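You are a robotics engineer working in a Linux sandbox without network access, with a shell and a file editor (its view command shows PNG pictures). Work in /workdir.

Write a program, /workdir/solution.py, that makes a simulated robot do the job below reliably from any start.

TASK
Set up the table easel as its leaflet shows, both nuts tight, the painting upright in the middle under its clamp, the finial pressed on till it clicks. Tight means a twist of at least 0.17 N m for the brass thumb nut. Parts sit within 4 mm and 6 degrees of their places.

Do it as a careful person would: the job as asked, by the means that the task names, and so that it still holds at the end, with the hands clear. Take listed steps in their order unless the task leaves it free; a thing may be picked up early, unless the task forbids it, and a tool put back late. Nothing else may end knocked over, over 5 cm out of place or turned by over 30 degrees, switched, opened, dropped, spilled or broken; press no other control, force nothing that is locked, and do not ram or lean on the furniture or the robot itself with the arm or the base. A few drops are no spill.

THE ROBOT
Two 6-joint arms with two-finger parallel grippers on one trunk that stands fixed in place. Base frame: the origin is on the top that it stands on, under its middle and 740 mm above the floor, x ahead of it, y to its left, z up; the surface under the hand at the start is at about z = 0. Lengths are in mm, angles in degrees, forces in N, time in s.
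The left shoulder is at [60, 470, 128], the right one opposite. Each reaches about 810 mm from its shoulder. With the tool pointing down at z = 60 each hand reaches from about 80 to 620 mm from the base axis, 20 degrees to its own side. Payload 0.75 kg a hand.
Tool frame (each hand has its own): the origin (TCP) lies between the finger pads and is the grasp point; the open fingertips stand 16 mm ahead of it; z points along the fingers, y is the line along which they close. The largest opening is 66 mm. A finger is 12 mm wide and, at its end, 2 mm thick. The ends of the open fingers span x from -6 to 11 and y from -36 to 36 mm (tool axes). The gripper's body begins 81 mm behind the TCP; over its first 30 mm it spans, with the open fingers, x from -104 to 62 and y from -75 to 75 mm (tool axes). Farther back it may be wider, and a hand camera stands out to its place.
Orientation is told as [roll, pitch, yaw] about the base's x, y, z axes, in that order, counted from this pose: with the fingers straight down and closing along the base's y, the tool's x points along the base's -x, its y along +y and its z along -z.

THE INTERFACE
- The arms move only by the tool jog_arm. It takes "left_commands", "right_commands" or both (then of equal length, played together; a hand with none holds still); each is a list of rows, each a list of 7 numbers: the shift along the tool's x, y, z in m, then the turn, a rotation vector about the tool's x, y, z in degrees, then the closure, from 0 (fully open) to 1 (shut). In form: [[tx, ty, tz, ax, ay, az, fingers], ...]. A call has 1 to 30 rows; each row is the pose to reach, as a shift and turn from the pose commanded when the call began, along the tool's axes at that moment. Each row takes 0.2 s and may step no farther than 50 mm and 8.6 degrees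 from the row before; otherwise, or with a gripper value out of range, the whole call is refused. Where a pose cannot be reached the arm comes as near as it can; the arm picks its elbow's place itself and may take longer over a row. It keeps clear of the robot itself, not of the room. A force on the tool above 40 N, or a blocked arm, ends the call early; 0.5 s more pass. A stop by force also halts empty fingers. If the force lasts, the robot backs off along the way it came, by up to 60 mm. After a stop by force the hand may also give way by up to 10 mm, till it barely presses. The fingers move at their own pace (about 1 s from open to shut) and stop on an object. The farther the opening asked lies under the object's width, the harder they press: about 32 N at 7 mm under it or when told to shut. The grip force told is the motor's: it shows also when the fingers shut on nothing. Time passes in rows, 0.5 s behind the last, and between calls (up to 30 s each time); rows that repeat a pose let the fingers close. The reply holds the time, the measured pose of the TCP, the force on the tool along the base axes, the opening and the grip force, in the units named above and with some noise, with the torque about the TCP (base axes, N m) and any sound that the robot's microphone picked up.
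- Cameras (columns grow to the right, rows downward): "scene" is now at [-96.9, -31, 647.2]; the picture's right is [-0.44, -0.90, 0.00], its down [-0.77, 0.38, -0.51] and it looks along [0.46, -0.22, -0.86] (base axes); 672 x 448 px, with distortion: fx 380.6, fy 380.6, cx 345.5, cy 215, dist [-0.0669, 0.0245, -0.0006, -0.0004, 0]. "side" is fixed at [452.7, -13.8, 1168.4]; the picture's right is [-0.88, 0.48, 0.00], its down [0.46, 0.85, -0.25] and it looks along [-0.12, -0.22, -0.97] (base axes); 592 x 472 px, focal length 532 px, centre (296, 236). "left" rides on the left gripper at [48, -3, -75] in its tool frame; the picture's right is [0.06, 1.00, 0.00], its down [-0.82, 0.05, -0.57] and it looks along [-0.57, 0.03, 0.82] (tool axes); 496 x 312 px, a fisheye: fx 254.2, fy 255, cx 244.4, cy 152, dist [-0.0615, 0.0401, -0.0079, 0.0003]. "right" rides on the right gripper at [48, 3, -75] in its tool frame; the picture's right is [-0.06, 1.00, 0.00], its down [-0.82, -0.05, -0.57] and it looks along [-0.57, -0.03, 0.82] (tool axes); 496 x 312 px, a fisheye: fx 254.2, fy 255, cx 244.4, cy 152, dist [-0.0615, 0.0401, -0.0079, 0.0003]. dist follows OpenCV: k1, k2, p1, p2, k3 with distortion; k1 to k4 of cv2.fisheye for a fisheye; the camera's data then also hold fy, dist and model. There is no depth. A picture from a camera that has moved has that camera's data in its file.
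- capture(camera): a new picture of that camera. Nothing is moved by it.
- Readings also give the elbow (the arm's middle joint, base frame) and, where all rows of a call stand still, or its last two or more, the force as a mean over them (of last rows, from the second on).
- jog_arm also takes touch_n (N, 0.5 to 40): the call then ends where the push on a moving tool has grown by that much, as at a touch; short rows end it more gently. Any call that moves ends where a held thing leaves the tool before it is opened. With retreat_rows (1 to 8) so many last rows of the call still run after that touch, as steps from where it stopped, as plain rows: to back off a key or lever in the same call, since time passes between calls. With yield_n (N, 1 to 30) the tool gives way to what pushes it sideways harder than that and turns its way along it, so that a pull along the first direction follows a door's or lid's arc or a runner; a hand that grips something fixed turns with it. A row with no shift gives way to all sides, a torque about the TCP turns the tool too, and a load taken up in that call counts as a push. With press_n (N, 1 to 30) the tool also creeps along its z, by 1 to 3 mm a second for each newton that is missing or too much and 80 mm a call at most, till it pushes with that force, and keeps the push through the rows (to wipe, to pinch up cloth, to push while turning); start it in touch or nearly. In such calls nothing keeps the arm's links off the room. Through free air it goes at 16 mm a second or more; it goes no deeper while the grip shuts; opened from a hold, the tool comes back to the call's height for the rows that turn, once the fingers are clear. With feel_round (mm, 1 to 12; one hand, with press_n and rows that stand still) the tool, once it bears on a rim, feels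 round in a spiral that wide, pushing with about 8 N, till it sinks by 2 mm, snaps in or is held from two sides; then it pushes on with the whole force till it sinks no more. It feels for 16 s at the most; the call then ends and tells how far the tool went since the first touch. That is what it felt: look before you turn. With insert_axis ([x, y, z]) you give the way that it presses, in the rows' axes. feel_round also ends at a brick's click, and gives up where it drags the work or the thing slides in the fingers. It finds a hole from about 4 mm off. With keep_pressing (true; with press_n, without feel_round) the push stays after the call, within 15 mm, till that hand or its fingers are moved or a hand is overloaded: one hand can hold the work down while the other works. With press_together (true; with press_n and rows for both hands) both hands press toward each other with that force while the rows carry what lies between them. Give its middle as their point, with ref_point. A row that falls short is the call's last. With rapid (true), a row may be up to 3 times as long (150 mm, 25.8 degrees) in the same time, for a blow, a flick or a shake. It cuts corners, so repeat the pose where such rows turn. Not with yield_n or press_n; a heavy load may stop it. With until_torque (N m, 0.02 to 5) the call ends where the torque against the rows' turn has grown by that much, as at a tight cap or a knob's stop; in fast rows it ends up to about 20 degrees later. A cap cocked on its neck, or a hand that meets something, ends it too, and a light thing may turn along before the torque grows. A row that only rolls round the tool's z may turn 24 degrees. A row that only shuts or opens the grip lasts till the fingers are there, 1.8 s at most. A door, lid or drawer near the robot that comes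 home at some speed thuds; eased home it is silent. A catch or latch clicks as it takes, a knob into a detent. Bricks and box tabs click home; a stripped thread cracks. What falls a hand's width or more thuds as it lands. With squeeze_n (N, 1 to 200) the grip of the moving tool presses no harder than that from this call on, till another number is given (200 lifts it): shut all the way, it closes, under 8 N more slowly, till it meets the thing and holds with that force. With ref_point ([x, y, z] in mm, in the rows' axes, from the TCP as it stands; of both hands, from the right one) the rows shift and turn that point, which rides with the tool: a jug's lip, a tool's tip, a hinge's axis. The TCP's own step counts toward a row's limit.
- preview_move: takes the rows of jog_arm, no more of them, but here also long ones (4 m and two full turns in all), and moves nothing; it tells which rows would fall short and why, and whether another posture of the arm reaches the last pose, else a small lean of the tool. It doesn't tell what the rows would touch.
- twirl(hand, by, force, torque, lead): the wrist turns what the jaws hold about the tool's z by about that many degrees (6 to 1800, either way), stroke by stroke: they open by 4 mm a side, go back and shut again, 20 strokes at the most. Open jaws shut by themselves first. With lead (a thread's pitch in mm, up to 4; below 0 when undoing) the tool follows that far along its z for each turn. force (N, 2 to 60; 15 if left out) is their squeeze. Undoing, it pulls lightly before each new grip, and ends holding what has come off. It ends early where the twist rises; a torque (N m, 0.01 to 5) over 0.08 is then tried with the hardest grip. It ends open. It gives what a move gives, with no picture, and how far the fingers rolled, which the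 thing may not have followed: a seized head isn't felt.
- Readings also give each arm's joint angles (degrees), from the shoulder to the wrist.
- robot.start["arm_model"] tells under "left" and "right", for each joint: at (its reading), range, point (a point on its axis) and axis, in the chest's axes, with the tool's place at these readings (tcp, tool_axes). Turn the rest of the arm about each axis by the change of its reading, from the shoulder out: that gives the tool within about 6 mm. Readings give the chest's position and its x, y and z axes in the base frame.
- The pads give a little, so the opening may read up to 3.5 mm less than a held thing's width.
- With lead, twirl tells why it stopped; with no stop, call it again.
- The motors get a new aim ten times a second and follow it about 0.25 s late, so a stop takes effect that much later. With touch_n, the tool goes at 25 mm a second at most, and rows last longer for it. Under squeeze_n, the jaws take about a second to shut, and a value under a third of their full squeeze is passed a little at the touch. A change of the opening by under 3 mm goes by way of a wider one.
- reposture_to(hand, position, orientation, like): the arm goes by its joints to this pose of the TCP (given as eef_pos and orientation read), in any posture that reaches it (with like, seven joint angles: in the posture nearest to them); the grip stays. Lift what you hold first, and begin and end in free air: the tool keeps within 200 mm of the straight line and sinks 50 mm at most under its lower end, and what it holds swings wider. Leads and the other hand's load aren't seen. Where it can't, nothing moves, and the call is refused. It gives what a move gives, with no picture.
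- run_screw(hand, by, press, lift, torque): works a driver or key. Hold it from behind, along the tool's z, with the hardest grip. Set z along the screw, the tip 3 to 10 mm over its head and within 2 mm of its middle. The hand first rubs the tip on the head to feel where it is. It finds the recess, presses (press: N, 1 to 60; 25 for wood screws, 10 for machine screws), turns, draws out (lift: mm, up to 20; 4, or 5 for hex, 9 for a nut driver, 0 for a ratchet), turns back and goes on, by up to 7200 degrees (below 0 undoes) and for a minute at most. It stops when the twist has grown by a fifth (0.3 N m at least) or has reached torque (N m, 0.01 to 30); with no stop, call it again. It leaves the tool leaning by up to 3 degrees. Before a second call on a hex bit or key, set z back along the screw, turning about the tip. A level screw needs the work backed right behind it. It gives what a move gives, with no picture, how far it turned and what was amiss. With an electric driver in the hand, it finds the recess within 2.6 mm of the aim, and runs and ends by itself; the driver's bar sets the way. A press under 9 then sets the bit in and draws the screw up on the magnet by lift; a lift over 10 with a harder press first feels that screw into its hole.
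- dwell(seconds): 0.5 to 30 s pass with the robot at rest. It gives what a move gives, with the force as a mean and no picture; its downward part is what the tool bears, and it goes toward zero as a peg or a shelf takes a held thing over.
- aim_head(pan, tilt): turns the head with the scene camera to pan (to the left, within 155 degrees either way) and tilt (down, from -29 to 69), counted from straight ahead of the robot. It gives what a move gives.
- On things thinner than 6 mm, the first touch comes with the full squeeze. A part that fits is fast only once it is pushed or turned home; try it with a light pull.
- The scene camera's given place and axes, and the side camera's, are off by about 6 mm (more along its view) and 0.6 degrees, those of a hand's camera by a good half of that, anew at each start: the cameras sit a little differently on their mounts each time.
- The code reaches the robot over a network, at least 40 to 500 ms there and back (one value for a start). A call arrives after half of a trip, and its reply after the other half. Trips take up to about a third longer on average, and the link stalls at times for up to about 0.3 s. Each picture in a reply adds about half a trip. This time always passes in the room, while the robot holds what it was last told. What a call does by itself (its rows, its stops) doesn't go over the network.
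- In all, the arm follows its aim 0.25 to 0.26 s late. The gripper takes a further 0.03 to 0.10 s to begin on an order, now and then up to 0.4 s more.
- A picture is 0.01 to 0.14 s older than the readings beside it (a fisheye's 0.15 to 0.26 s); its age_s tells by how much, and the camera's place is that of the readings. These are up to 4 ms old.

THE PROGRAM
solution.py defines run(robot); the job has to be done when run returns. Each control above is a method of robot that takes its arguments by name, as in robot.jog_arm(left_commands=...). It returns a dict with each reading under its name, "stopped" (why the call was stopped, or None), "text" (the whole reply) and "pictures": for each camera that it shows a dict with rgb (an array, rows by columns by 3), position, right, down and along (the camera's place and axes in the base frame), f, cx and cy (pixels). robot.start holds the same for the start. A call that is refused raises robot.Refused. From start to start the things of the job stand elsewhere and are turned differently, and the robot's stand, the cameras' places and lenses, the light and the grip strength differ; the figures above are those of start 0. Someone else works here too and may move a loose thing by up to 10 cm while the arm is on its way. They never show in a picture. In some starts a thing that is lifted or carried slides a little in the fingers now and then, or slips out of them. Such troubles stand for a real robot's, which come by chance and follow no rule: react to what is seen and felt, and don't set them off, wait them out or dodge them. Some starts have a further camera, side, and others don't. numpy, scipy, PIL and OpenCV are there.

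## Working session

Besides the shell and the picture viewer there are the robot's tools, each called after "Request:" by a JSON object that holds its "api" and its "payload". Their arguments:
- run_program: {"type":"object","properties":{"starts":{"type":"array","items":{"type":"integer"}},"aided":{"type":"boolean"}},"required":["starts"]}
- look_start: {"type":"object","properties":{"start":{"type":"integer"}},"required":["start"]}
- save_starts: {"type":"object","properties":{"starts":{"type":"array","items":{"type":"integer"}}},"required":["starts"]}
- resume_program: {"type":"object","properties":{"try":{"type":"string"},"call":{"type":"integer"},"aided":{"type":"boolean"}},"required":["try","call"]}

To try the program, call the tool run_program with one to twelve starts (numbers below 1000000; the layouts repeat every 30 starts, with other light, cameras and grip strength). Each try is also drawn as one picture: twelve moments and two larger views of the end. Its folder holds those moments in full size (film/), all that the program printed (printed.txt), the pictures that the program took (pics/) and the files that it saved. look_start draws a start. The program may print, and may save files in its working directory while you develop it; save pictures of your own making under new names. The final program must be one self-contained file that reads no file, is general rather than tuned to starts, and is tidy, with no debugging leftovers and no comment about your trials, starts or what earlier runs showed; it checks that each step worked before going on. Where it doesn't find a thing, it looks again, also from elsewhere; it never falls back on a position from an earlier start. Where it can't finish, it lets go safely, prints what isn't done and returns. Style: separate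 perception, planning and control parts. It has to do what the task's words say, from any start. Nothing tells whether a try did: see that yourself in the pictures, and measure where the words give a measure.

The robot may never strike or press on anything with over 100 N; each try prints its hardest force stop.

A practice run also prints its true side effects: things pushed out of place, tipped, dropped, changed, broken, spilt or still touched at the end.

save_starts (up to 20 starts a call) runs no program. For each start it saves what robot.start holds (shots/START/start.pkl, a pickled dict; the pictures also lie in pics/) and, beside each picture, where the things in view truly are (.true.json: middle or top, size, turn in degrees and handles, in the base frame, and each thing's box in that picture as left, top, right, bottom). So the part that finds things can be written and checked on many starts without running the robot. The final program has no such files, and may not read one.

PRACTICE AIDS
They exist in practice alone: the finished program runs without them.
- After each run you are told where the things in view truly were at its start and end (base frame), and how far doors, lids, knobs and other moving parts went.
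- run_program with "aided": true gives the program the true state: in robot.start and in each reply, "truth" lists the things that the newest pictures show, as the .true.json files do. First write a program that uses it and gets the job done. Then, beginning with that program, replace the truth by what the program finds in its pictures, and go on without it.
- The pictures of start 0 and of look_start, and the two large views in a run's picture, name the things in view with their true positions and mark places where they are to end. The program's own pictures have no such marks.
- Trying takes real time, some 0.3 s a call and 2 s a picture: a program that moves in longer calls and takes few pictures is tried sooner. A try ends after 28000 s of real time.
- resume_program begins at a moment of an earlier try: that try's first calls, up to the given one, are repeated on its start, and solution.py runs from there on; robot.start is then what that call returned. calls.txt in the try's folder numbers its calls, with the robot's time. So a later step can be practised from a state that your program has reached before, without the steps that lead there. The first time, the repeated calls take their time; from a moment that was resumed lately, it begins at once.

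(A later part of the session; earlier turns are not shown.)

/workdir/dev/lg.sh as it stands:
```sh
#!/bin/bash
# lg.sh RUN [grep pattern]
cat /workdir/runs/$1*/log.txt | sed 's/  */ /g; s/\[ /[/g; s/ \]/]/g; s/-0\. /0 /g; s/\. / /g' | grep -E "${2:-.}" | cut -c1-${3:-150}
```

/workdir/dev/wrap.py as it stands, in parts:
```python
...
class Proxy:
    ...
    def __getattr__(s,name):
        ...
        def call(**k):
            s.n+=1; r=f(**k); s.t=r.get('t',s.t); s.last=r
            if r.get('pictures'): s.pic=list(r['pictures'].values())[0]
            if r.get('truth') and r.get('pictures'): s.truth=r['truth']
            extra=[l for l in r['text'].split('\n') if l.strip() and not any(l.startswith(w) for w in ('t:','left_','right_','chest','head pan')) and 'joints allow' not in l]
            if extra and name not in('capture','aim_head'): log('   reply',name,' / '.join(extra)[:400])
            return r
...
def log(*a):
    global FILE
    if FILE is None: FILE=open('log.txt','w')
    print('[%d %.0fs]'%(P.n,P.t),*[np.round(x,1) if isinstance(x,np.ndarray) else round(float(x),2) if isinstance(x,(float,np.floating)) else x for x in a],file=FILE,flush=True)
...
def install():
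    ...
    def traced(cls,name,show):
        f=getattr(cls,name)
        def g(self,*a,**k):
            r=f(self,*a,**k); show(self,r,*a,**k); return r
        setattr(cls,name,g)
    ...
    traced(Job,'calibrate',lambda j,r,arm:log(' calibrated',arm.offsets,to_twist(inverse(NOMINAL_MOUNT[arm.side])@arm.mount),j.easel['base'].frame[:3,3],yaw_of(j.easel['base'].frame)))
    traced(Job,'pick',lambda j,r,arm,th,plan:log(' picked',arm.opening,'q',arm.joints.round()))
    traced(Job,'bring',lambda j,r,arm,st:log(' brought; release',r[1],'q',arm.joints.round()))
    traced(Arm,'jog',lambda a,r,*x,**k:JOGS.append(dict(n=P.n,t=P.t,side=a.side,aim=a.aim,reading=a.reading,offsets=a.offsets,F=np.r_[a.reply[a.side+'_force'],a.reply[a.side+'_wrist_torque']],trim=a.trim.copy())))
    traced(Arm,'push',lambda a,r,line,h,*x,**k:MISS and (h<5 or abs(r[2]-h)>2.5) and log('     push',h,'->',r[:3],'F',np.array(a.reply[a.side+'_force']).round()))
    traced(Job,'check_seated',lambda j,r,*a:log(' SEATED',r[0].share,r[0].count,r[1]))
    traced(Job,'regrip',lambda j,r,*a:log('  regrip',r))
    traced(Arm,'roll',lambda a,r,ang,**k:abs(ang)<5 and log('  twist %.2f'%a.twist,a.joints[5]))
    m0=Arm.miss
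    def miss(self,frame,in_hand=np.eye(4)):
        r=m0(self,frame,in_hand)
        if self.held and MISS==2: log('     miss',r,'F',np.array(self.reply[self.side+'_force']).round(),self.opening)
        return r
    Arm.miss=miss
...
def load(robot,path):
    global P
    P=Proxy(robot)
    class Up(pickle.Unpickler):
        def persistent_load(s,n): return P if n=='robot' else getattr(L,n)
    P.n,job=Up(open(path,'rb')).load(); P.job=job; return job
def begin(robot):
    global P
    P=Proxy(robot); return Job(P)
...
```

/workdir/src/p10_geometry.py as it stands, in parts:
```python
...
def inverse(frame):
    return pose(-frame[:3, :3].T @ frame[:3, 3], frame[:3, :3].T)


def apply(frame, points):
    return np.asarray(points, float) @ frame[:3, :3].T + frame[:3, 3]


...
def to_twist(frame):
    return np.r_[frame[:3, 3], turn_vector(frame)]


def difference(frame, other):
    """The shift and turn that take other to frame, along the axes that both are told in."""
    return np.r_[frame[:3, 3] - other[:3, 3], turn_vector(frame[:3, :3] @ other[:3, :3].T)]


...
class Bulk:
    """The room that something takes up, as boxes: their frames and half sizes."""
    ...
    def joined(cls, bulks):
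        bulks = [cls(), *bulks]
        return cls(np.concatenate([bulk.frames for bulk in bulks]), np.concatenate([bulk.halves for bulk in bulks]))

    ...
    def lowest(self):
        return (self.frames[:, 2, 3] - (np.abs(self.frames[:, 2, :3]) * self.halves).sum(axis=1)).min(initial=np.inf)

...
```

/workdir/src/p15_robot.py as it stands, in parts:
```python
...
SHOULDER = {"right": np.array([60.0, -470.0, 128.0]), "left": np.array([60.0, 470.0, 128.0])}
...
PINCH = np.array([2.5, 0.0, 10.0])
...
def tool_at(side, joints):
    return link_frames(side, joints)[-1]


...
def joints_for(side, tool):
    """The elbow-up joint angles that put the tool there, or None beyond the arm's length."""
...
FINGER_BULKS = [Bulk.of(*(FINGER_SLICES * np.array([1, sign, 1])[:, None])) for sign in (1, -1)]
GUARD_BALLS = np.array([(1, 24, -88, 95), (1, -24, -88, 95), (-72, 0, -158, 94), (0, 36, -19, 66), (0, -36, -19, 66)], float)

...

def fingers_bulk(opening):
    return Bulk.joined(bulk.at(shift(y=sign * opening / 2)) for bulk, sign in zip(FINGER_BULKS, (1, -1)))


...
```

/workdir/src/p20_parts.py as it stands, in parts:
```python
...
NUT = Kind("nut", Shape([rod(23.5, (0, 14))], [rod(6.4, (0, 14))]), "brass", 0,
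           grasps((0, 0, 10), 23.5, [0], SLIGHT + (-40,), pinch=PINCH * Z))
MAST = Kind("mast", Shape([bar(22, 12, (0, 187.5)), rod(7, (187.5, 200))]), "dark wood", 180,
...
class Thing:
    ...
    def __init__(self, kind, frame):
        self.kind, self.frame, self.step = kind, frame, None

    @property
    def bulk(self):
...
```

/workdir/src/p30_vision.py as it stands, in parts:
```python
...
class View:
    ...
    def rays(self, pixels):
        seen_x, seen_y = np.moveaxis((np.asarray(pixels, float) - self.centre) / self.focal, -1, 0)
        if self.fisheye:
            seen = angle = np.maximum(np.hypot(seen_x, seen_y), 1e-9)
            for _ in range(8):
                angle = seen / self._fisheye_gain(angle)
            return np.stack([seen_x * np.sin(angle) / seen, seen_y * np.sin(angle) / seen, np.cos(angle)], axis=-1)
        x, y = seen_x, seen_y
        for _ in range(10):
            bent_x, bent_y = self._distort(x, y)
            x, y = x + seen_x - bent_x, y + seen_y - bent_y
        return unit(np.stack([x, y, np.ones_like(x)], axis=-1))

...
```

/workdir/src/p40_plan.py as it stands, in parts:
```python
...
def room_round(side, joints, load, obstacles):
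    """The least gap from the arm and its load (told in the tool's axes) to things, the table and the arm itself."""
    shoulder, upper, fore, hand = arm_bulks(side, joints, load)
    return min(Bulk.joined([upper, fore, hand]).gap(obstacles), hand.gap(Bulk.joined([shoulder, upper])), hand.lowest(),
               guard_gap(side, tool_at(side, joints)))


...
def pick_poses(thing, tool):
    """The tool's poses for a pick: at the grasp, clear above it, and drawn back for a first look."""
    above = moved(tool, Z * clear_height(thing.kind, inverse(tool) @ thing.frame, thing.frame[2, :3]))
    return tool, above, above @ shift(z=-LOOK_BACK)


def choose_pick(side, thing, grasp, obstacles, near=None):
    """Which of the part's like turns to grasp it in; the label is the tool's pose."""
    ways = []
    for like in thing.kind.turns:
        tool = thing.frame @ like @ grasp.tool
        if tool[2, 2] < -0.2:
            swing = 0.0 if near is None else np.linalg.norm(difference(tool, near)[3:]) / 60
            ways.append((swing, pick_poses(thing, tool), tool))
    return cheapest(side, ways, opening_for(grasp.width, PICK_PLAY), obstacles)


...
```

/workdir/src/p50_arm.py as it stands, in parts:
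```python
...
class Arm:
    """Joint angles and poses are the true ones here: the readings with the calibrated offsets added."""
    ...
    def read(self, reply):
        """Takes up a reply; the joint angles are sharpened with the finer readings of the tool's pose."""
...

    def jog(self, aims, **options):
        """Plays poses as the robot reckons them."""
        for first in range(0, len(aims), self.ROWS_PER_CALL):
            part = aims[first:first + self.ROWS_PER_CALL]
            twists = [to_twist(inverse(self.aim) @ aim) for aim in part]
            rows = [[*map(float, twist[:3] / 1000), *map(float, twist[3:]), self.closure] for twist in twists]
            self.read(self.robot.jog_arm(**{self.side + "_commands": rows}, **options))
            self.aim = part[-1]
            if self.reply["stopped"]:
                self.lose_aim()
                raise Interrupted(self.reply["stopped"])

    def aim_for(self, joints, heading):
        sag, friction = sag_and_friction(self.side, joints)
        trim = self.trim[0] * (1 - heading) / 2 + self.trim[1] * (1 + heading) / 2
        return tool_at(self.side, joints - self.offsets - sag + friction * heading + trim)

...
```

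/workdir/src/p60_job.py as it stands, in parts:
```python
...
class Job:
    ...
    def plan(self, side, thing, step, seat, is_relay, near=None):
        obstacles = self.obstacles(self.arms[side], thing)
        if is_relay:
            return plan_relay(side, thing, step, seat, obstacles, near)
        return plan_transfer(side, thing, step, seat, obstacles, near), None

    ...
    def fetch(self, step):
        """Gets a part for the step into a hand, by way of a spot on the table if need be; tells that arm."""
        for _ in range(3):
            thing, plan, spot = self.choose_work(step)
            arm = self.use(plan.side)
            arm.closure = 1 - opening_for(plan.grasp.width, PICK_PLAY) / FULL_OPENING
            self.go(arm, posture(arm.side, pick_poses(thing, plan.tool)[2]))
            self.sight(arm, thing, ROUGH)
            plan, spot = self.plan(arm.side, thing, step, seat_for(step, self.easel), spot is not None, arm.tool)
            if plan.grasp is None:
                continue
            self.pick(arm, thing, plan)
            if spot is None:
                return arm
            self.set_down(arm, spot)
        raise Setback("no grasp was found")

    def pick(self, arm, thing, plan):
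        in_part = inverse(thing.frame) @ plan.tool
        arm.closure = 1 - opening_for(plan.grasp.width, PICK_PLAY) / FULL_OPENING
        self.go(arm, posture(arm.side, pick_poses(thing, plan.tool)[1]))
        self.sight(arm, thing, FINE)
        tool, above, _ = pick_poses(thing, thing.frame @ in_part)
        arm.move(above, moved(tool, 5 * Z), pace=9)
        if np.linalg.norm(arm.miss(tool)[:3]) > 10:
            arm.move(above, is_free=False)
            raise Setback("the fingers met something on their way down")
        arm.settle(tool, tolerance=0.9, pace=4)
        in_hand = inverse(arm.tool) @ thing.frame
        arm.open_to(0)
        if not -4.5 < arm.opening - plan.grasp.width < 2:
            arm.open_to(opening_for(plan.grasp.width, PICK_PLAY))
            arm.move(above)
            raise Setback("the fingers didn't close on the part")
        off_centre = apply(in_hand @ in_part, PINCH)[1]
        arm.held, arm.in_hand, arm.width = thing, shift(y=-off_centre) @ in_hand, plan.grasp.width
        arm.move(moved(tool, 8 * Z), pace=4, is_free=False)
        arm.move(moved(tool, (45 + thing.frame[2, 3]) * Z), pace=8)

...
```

```bash
cd /workdir && python3 - <<'EOF'
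p='src/p15_robot.py'; s=open(p).read()
a=s.index('GUARD_BALLS ='); b=s.index('def fingers_bulk')
s=s[:a]+'''GUARD_BALLS = np.array([(x, sign * y, z, radius) for sign in (1, -1)
                        for x, y, z, radius in ((-25, 48, -135, 66), (-6, 37, -51, 32), (2, 38, 4, 14))], float)


def guard_gap(side, tool):
    """At the most, how far the hand is from the zone round its pedestal that the robot itself keeps it out of."""
    centres = apply(tool, GUARD_BALLS[:, :3])
    beside = np.linalg.norm(centres[:, :2] - SHOULDER[side][:2], axis=1) - 99
    return np.min(np.hypot(np.maximum(beside, 0), np.maximum(centres[:, 2] - 79, 0)) - GUARD_BALLS[:, 3])


'''+s[b:]
open(p,'w').write(s)
p='src/p20_parts.py'; s=open(p).read()
s=s.replace("SLIGHT + (-40,), pinch=PINCH * Z","SLIGHT + (40, -40), pinch=PINCH * Z")
s=s.replace('''        self.kind, self.frame, self.step = kind, frame, None
''','''        self.kind, self.frame, self.step = kind, frame, None
        self.failed_picks = []
''')
open(p,'w').write(s)
p='src/p40_plan.py'; s=open(p).read()
s=s.replace('''            ways.append((swing, pick_poses(thing, tool), tool))''','''            shunned = sum(6 * np.exp(-np.linalg.norm(difference(tool, failed)) / 10) for failed in thing.failed_picks)
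            ways.append((swing + shunned, pick_poses(thing, tool), tool))''')
s=s.replace('''    return min(Bulk.joined([upper, fore, hand]).gap(obstacles), hand.gap(Bulk.joined([shoulder, upper])), hand.lowest(),
               guard_gap(side, tool_at(side, joints)))''','''    return min(Bulk.joined([upper, fore, hand]).gap(obstacles), hand.gap(Bulk.joined([shoulder, upper])), hand.lowest(),
               guard_gap(side, tool_at(side, joints)) / 2 + 3)''')
open(p,'w').write(s)
p='src/p50_arm.py'; s=open(p).read()
s=s.replace('''    def jog(self, aims, **options):
        """Plays poses as the robot reckons them."""
        for first in range(0, len(aims), self.ROWS_PER_CALL):
            part = aims[first:first + self.ROWS_PER_CALL]
            twists = [to_twist(inverse(self.aim) @ aim) for aim in part]
            rows = [[*map(float, twist[:3] / 1000), *map(float, twist[3:]), self.closure] for twist in twists]
            self.read(self.robot.jog_arm(**{self.side + "_commands": rows}, **options))
''','''    def commands(self, aims):
        twists = [to_twist(inverse(self.aim) @ aim) for aim in aims]
        return {self.side + "_commands": [[*map(float, twist[:3] / 1000), *map(float, twist[3:]), self.closure]
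                                          for twist in twists]}

    def may_reach(self, *tools):
        """Whether the robot would let the tool go through poses nearby."""
        aims = [self.aim_for(joints_for(self.side, tool), np.zeros(6)) for tool in tools]
        return "fall short" not in self.robot.preview_move(**self.commands(aims))["text"]

    def jog(self, aims, **options):
        """Plays poses as the robot reckons them."""
        for first in range(0, len(aims), self.ROWS_PER_CALL):
            part = aims[first:first + self.ROWS_PER_CALL]
            self.read(self.robot.jog_arm(**self.commands(part), **options))
''')
open(p,'w').write(s)
p='src/p60_job.py'; s=open(p).read()
s=s.replace('''            if plan.grasp is None:
                continue
''','''            if plan.grasp is None:
                continue
            thing.failed_picks.append(plan.tool)
            if not arm.may_reach(*pick_poses(thing, plan.tool)[::-1]):
                continue
''').replace('''        for _ in range(3):
            thing, plan, spot''','''        for _ in range(8):
            thing, plan, spot''')
s=s.replace('''        arm.held, arm.in_hand, arm.width = thing, shift''','''        thing.failed_picks.clear()
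        arm.held, arm.in_hand, arm.width = thing, shift''')
open(p,'w').write(s)
p='dev/wrap.py'; s=open(p).read()
s=s.replace("P.job=job; return job","""P.job=job
    for t in job.things: t.__dict__.setdefault('failed_picks',[])
    return job""").replace("""    m0=Arm.miss
""","""    traced(Arm,'may_reach',lambda a,r,*x:r or log('  may not reach'))
    m0=Arm.miss
""",1).replace("name not in('capture','aim_head')","name not in('capture','aim_head','preview_move')")
open(p,'w').write(s)
EOF
dev/mk.sh 022_start2 7 15; (python3 dev/t_plan.py 1 13 19 5 26 6 9 17 0 4 7 11 12 14 15 > v/p1.txt 2>&1 & python3 dev/t_plan.py 2 16 24 8 18 25 10 3 20 21 22 23 27 28 29 > v/p2.txt 2>&1; wait); cat v/p1.txt v/p2.txt
```

```text
[290 471s] == checkpoint 7
1 nut:NONE cla:RELAY-l2.3(240,0) 10s
13 col:NONE nut:RELAY-r5.6(180,60) cla:RELAY-l2.7(240,60) 8s
19 nut:RELAY-r3.4(150,-120) nut:NONE pai(L):5.3/75 7s
5 nut:NONE cla:RELAY-l2.4(240,0) 11s
26 nut:NONE cla:RELAY-l2.7(210,30) 11s
6 nut:7.0/0 cla:RELAY-l2.6(300,0) 12s
9 nut:6.4/0 pai:NONE cla:4.6/28 7s
17 nut:RELAY-r6.1(420,-270) pai:4.5/30 cla:8.3/28 red:5.9/45 9s
0 cla:RELAY-l2.7(180,0) 13s
4 nut:RELAY-r2.6(150,-60) cla:6.8/-28 8s
7 nut:4.8/0 cla:5.4/-28 6s
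11 nut:6.7/0 cla:RELAY-l2.4(240,30) 13s
12 nut:RELAY-r4.7(150,-90) nut:RELAY-r3.4(150,-90) cla:6.2/28 11s
14 pai:5.5/45 cla:RELAY-l2.6(240,60) 11s
15 cla:5.0/28 6s
2 nut:5.0/0 cla:6.8/28 5s
16 col:8.8/28+50 nut:5.7/0 cla:RELAY-l2.7(240,30) 8s
24 nut:5.7/0 cla:RELAY-l2.9(240,60) red:5.1/45 9s
8 nut:5.4/0 pai:5.5/75 5s
18 nut:RELAY-r4.6(150,-150) pai(L):5.3/75 cla:RELAY-l2.8(240,30) 13s
25 nut:5.3/0 7s
10 mas:4.8/45 pai:5.1/75 cla:RELAY-l3.6(240,90) red:4.7/30 11s
3 nut:5.1/0 mas:4.8/45 cla:4.5/-28 7s
20 nut:RELAY-r3.2(180,-90) 7s
21 nut:4.6/0 8s
22 cla:4.9/-28 7s
23 cla:RELAY-l2.7(210,60) 9s
27 pai:6.9/75 cla:RELAY-l2.4(240,30) 12s
28 nut:RELAY-r3.6(150,0) pai:5.1/75 cla:RELAY-l2.5(240,60) 12s
29 pai(L):4.0/45 cla:RELAY-l2.8(270,60) 10s
```

Request:
{"api": "resume_program", "payload": {"try": "022_start2", "call": 290}}

```text
start 2: the program ran to its end; ended at 837 s after 248 calls; force stops 0; side effects: ez mast is still touched; picture: runs/025_start2/film.png
truly, at the start (base frame, mm): easel base middle [261.0, -224.0, 28.0], turned -84.0 degrees; easel post middle [338.0, -398.0, 84.0], turned -89.0 degrees; square collar middle [351.0, -59.0, 11.0], turned -111.0 degrees; easel post middle [393.0, -397.0, 84.0], turned -89.0 degrees; square collar middle [303.0, -51.0, 11.0], turned -103.0 degrees; canvas ledge middle [162.0, 0.0, 8.0], turned -109.0 degrees; head rail middle [275.0, 50.0, 7.0], turned -83.0 degrees; easel mast middle [448.0, -395.0, 106.0], turned -89.0 degrees; tulip painting middle [453.0, -41.0, 83.0], turned -78.0 degrees; canvas clamp middle [363.0, 103.0, 10.0], turned -79.0 degrees; water dipper middle [496.0, -494.0, 19.0], turned -119.0 degrees; short round brush middle [243.0, -400.0, 70.0], turned -89.0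 degrees; short round brush middle [288.0, -399.0, 70.0], turned -89.0 degrees; brass thumb nut middle [216.0, -469.0, 7.0], turned -22.0 degrees; brass thumb nut middle [279.0, -510.0, 7.0], turned 2.0 degrees; wooden finial middle [386.0, -476.0, 11.0], turned 21.0 degrees
truly, at the end (base frame, mm): easel base middle [261.0, -224.0, 28.0], turned -84.0 degrees; easel post middle [298.0, -271.0, 105.0], turned -85.0 degrees; easel post middle [288.0, -172.0, 105.0], turned -86.0 degrees; canvas ledge middle [278.0, -223.0, 83.0], turned -84.0 degrees; head rail middle [304.0, -221.0, 162.0], turned -84.0 degrees; easel mast middle [322.0, -221.0, 270.0], turned -85.0 degrees; tulip painting middle [453.0, -41.0, 83.0], turned -78.0 degrees; canvas clamp middle [363.0, 103.0, 10.0], turned -79.0 degrees; water dipper middle [496.0, -494.0, 19.0], turned -119.0 degrees; short round brush middle [243.0, -400.0, 70.0], turned -89.0 degrees; short round brush middle [288.0, -399.0, 70.0], turned -89.0 degrees; brass thumb nut middle [311.0, -270.0, 176.0], turned -175.0 degrees; brass thumb nut middle [301.0, -170.0, 176.0], turned 111.0 degrees; wooden finial middle [386.0, -476.0, 11.0], turned 21.0 degrees; blue dropper bottle middle [383.0, 350.0, 36.0], turned -90.0 degrees; gear bridge middle [433.0, 550.0, 19.0], turned -90.0 degrees
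cpu 48
```

```bash
cd /workdir && dev/lg.sh 025 | grep -v "fit nut\|regrip" | head -120
```

```text
[290 471s] STEP 7 right nut
[290 471s] work [219.7 -475.9 0.] right cost 3.84 tilt -0.0 w 23.5 
[298 484s] reply jog_arm right hand out of reach, approached as far as the arm can: row 2 (row 2: the arm would meet the robot's body; short by 3.0 mm
[303 491s] picked 22.4 q [0 -32 150 0 62 -26.]
[305 496s] fit base 0.97/91 [-0.1 0.6 -0.2 0 0 -0.]
[305 496s] fit post 0.97/35 [0.1 0.3 -0.1 -0.6 0.1 -0.]
[306 500s] brought; release 0.0 q [35 0 95 5 94 -61.]
[309 504s] push -4.0 -> [-0.3 0.4 -3.3] F [2 2 -0.]
[310 505s] push -6.5 -> [0 0.4 -3.8] F [0 0 -0.]
[363 597s] reply jog_arm stopped in row 8 (right hand): the torque grew by the amount asked; the commanded pose is now the measured one
[364 598s] twist 0.06 -21.28
[365 599s] twist 0.18 -18.63
[366 600s] twist 0.21 -15.86
[367 601s] twist 0.32 -13.17
[368 602s] twist 0.32 -10.37
[369 602s] twist 0.31 -7.15
[370 603s] twist 0.30 -4.23
[371 604s] twist 0.26 -1.05
[372 605s] twist 0.19 2.15
[373 606s] twist 0.33 4.84
[374 607s] twist -0.01 4.97
[377 610s] fit base 0.98/128 [0.5 0.2 -0.2 0 0 0.]
[377 610s] SEATED 0.78 56 [-0.3 1 -0.3 -0.1 -0.4 0.]
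[377 610s] == checkpoint 8
[377 610s] STEP 8 mast
[377 610s] work [445.4 -400.5 6.] right cost 2.62 tilt 30.0 w 12 
[380 619s] fit mast 0.51/37 [-3.4 2.1 0 0 0 -0.4]
[383 621s] fit mast 0.61/41 [-1.1 0.1 0 0 0 0.2]
[388 631s] picked 10.9 q [-5 6 85 29 92 84.]
[390 635s] fit mast 0.65/45 [-3.4 0.7 -0.3 0.2 1.8 -0.2]
[390 635s] fit base 0.92/156 [-0.4 -0.6 0 0 0 -0.]
[390 635s] fit head rail 0.62/94 [0.6 -1.1 -0.2 0.3 -0.4 -0.6]
[390 635s] fit ledge 0.81/122 [-0.4 -0.6 0.1 0.3 0 -0.1]
[391 638s] brought; release 0.0 q [25 3 66 32 107 124.]
[396 646s] push -4.0 -> [-0.2 -1.1 -0.1] F [2 1 5.]
[397 647s] push 4.0 -> [-0.7 0 3.6] F [-3 -1 -3.]
[398 647s] fit mast 0.66/45 [1.8 -0.4 0.4 -0.2 -0.6 -0.2]
[398 647s] fit base 0.95/222 [-0.1 -0.2 -0.1 0 0 0.]
[398 647s] fit head rail 0.47/29 [-2.1 -0.1 0.2 0 0.3 0.1]
[398 647s] fit ledge 0.68/50 [-0.1 -1 0.1 -0.1 0 -0.1]
[400 651s] push -4.0 -> [-1.4 -0.9 0.3] F [5 1 10.]
[401 652s] push 4.0 -> [-0.7 -0.2 5.8] F [-4 -1 -4.]
[402 652s] fit mast 0.65/44 [0.2 0.5 0 0.2 -0.1 -0.]
[402 652s] fit base 0.92/211 [-0.4 0.4 -0.3 0 0 -0.]
[402 652s] fit head rail 0.47/27 [0.8 -0.4 0.1 0 -0.1 0.1]
[402 652s] fit ledge 0.67/49 [0.1 -1.1 0.1 -0.1 0 0.]
[404 657s] push -4.0 -> [-0.2 -1 0.4] F [0 -1 2.]
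[405 658s] push 4.0 -> [-0.8 -0.2 4.8] F [-2 -1 -4.]
[406 658s] fit mast 0.66/45 [0.1 0 0.3 0 0 -0.1]
[406 658s] fit base 0.92/212 [-0.1 -0.4 -0.1 0 0 0.]
[406 658s] fit head rail 0.52/30 [0.7 0.1 -0.1 0 -0.1 0.2]
[406 658s] fit ledge 0.58/42 [-0.1 -1.3 0.1 0 0 -0.1]
[408 663s] push -4.0 -> [-0.6 0.2 0.6] F [3 0 7.]
[409 664s] push 4.0 -> [-0.7 1.8 2.8] F [1 -1 1.]
[410 664s] fit mast 0.64/46 [18.5 -1.5 0.9 -0.5 -5.8 0.3]
[410 664s] fit base 0.91/209 [0.3 0 0 0 0 0.]
[410 664s] fit head rail 0.47/29 [1.1 0.1 0.1 0 -0.2 0.]
[410 664s] fit ledge 0.61/44 [0 -1 0.1 -0.1 0 -0.]
[413 671s] push -4.0 -> [0 -0.8 -0.1] F [4 -1 7.]
[414 672s] push 4.0 -> [-0.2 0 3.] F [-2 -1 -3.]
[415 672s] fit mast 0.70/55 [6.5 -0.4 0.4 -0.1 -2 0.3]
[415 672s] fit base 0.96/157 [0.1 0.1 0.2 0 0 0.]
[415 672s] fit head rail 0.55/32 [0.4 -0.9 0.2 0.1 0 -0.7]
[415 672s] fit ledge 0.61/44 [0.3 -0.7 0.1 -0.1 -0.1 -0.4]
[420 680s] push -4.0 -> [0 -0.7 -0.6] F [2 0 5.]
[421 681s] push 4.0 -> [0.2 -0.1 4.4] F [-4 -2 -3.]
[422 681s] fit mast 0.75/55 [-3.1 0.1 -0.1 0 0.9 -0.1]
[422 681s] fit base 0.96/133 [-0.1 0.1 -0.1 0 0 -0.]
[422 681s] fit head rail 0.62/40 [0.7 -1.1 0.1 0.1 -0.1 -0.7]
[422 681s] fit ledge 0.71/46 [0.2 -0.9 0.1 -0.1 -0.1 -0.5]
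[427 689s] push -4.0 -> [-0.3 0 -0.2] F [3 0 3.]
[428 690s] push 4.0 -> [0.8 -0.6 5.] F [-3 -1 -3.]
[429 690s] fit mast 0.70/56 [2.2 -0.1 0 0 -0.7 0.]
[429 690s] fit base 0.95/144 [0.2 0 0.1 0 0 0.1]
[429 690s] fit head rail 0.59/35 [0.7 -0.9 0.1 0.1 -0.1 -0.9]
[429 690s] fit ledge 0.71/51 [-0.2 -0.7 0.1 -0.1 0.1 -0.7]
[434 698s] push -4.0 -> [0.7 -2 -0.1] F [2 1 5.]
[435 699s] push 4.0 -> [-0.3 -0.8 4.1] F [-2 -1 -3.]
[436 699s] fit mast 0.78/62 [0.3 0 0 0 -0.1 -0.2]
[436 699s] fit base 0.96/133 [-0.3 -0.4 0.2 0 0 0.]
[436 699s] fit head rail 0.71/40 [0.9 -0.8 0 0.1 -0.2 -0.5]
[436 699s] fit ledge 0.66/45 [-0.2 2.5 -0.1 -0.3 0.2 0.8]
[439 705s] push -4.0 -> [0.8 -1.3 -0.3] F [2 -1 3.]
[440 706s] push 4.0 -> [0.1 0.3 3.7] F [-2 0 -2.]
[441 706s] fit mast 0.73/53 [-2.1 -0.3 0.1 -0.1 0.6 0.1]
[441 706s] fit base 0.94/134 [-0.3 0.6 -0.1 0 0 -0.1]
[441 706s] fit head rail 0.62/37 [1.1 -0.3 0 0.1 -0.1 0.]
[441 706s] fit ledge 0.78/53 [0.3 -1 0 0 -0.1 -0.8]
[447 716s] push -4.0 -> [0 -1.6 -0.2] F [1 -1 3.]
[448 717s] push 4.0 -> [0 -1.8 3.7] F [-4 -1 -3.]
[449 717s] fit mast 0.70/60 [8.4 0.5 0.7 0.2 -2.6 -0.1]
[449 717s] fit base 0.95/140 [0 -0.3 -0.1 0 0 0.1]
[449 717s] fit head rail 0.60/39 [0.9 -1 0 0.1 -0.1 -0.7]
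[449 717s] fit ledge 0.74/46 [0.5 -0.9 0.1 -0.1 -0.1 -0.5]
[456 727s] push -4.0 -> [-1.3 -0.8 0.5] F [2 1 6.]
[457 728s] push 4.0 -> [-0.1 -1 2.7] F [-2 0 -2.]
[458 728s] fit mast 0.70/54 [-8.2 -0.2 0 -0.1 2.5 0.2]
[458 728s] fit base 0.96/94 [0.5 -0.2 -0.1 0 0 -0.]
[458 728s] fit head rail 0.73/41 [0.6 -0.7 0.1 0.1 -0.2 -0.6]
[458 728s] fit ledge 0.74/65 [0.2 -0.8 0 -0.1 0 -0.7]
[461 734s] push -4.0 -> [0.3 -0.9 0.2] F [2 0 2.]
[462 736s] push 4.0 -> [0.6 -0.8 3.8] F [-3 0 -3.]
[463 736s] fit mast 0.65/48 [0.6 0.1 -0.2 0 -0.2 0.1]
[463 736s] fit base 0.95/142 [-0.2 0.6 -0.2 0 0 -0.]
[463 736s] fit head rail 0.62/35 [0.7 -0.7 0.1 0.1 -0.1 -0.8]
[463 736s] fit ledge 0.77/50 [0.3 -0.8 0.1 -0.1 -0.1 -0.4]
[467 742s] push -4.0 -> [0.4 0.2 -0.1] F [2 0 4.]
[468 743s] push 4.0 -> [-0.4 -0.8 4.5] F [-2 0 -3.]
[469 743s] fit mast 0.66/50 [1.3 0 0 0 -0.4 -0.1]
[469 743s] fit base 0.97/139 [-0.1 -0.6 -0.1 0 0 0.1]
[469 743s] fit head rail 0.61/34 [0.7 -1 0.2 0.2 -0.1 -0.7]
[469 743s] fit ledge 0.63/42 [0.5 -0.6 0.1 -0.2 -0.1 -0.8]
[472 749s] push -4.0 -> [0 0.1 -0.2] F [2 0 5.]
[473 750s] push 4.0 -> [0.7 -0.2 4.9] F [-1 0 -2.]
[474 750s] fit mast 0.69/53 [-1.3 -0.1 -0.1 0 0.4 -0.]
[474 750s] fit base 0.94/135 [-0.2 0.4 -0.1 0 0 -0.1]
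[474 750s] fit head rail 0.56/30 [0.9 -0.4 0.1 0.1 -0.1 0.1]
[474 750s] fit ledge 0.69/43 [0.1 1.9 -0.1 -0.2 0.1 1.7]
[477 756s] push -4.0 -> [0.4 0 -0.] F [2 -1 5.]
[478 757s] push 4.0 -> [0 0 5.7] F [-3 -2 -3.]
```

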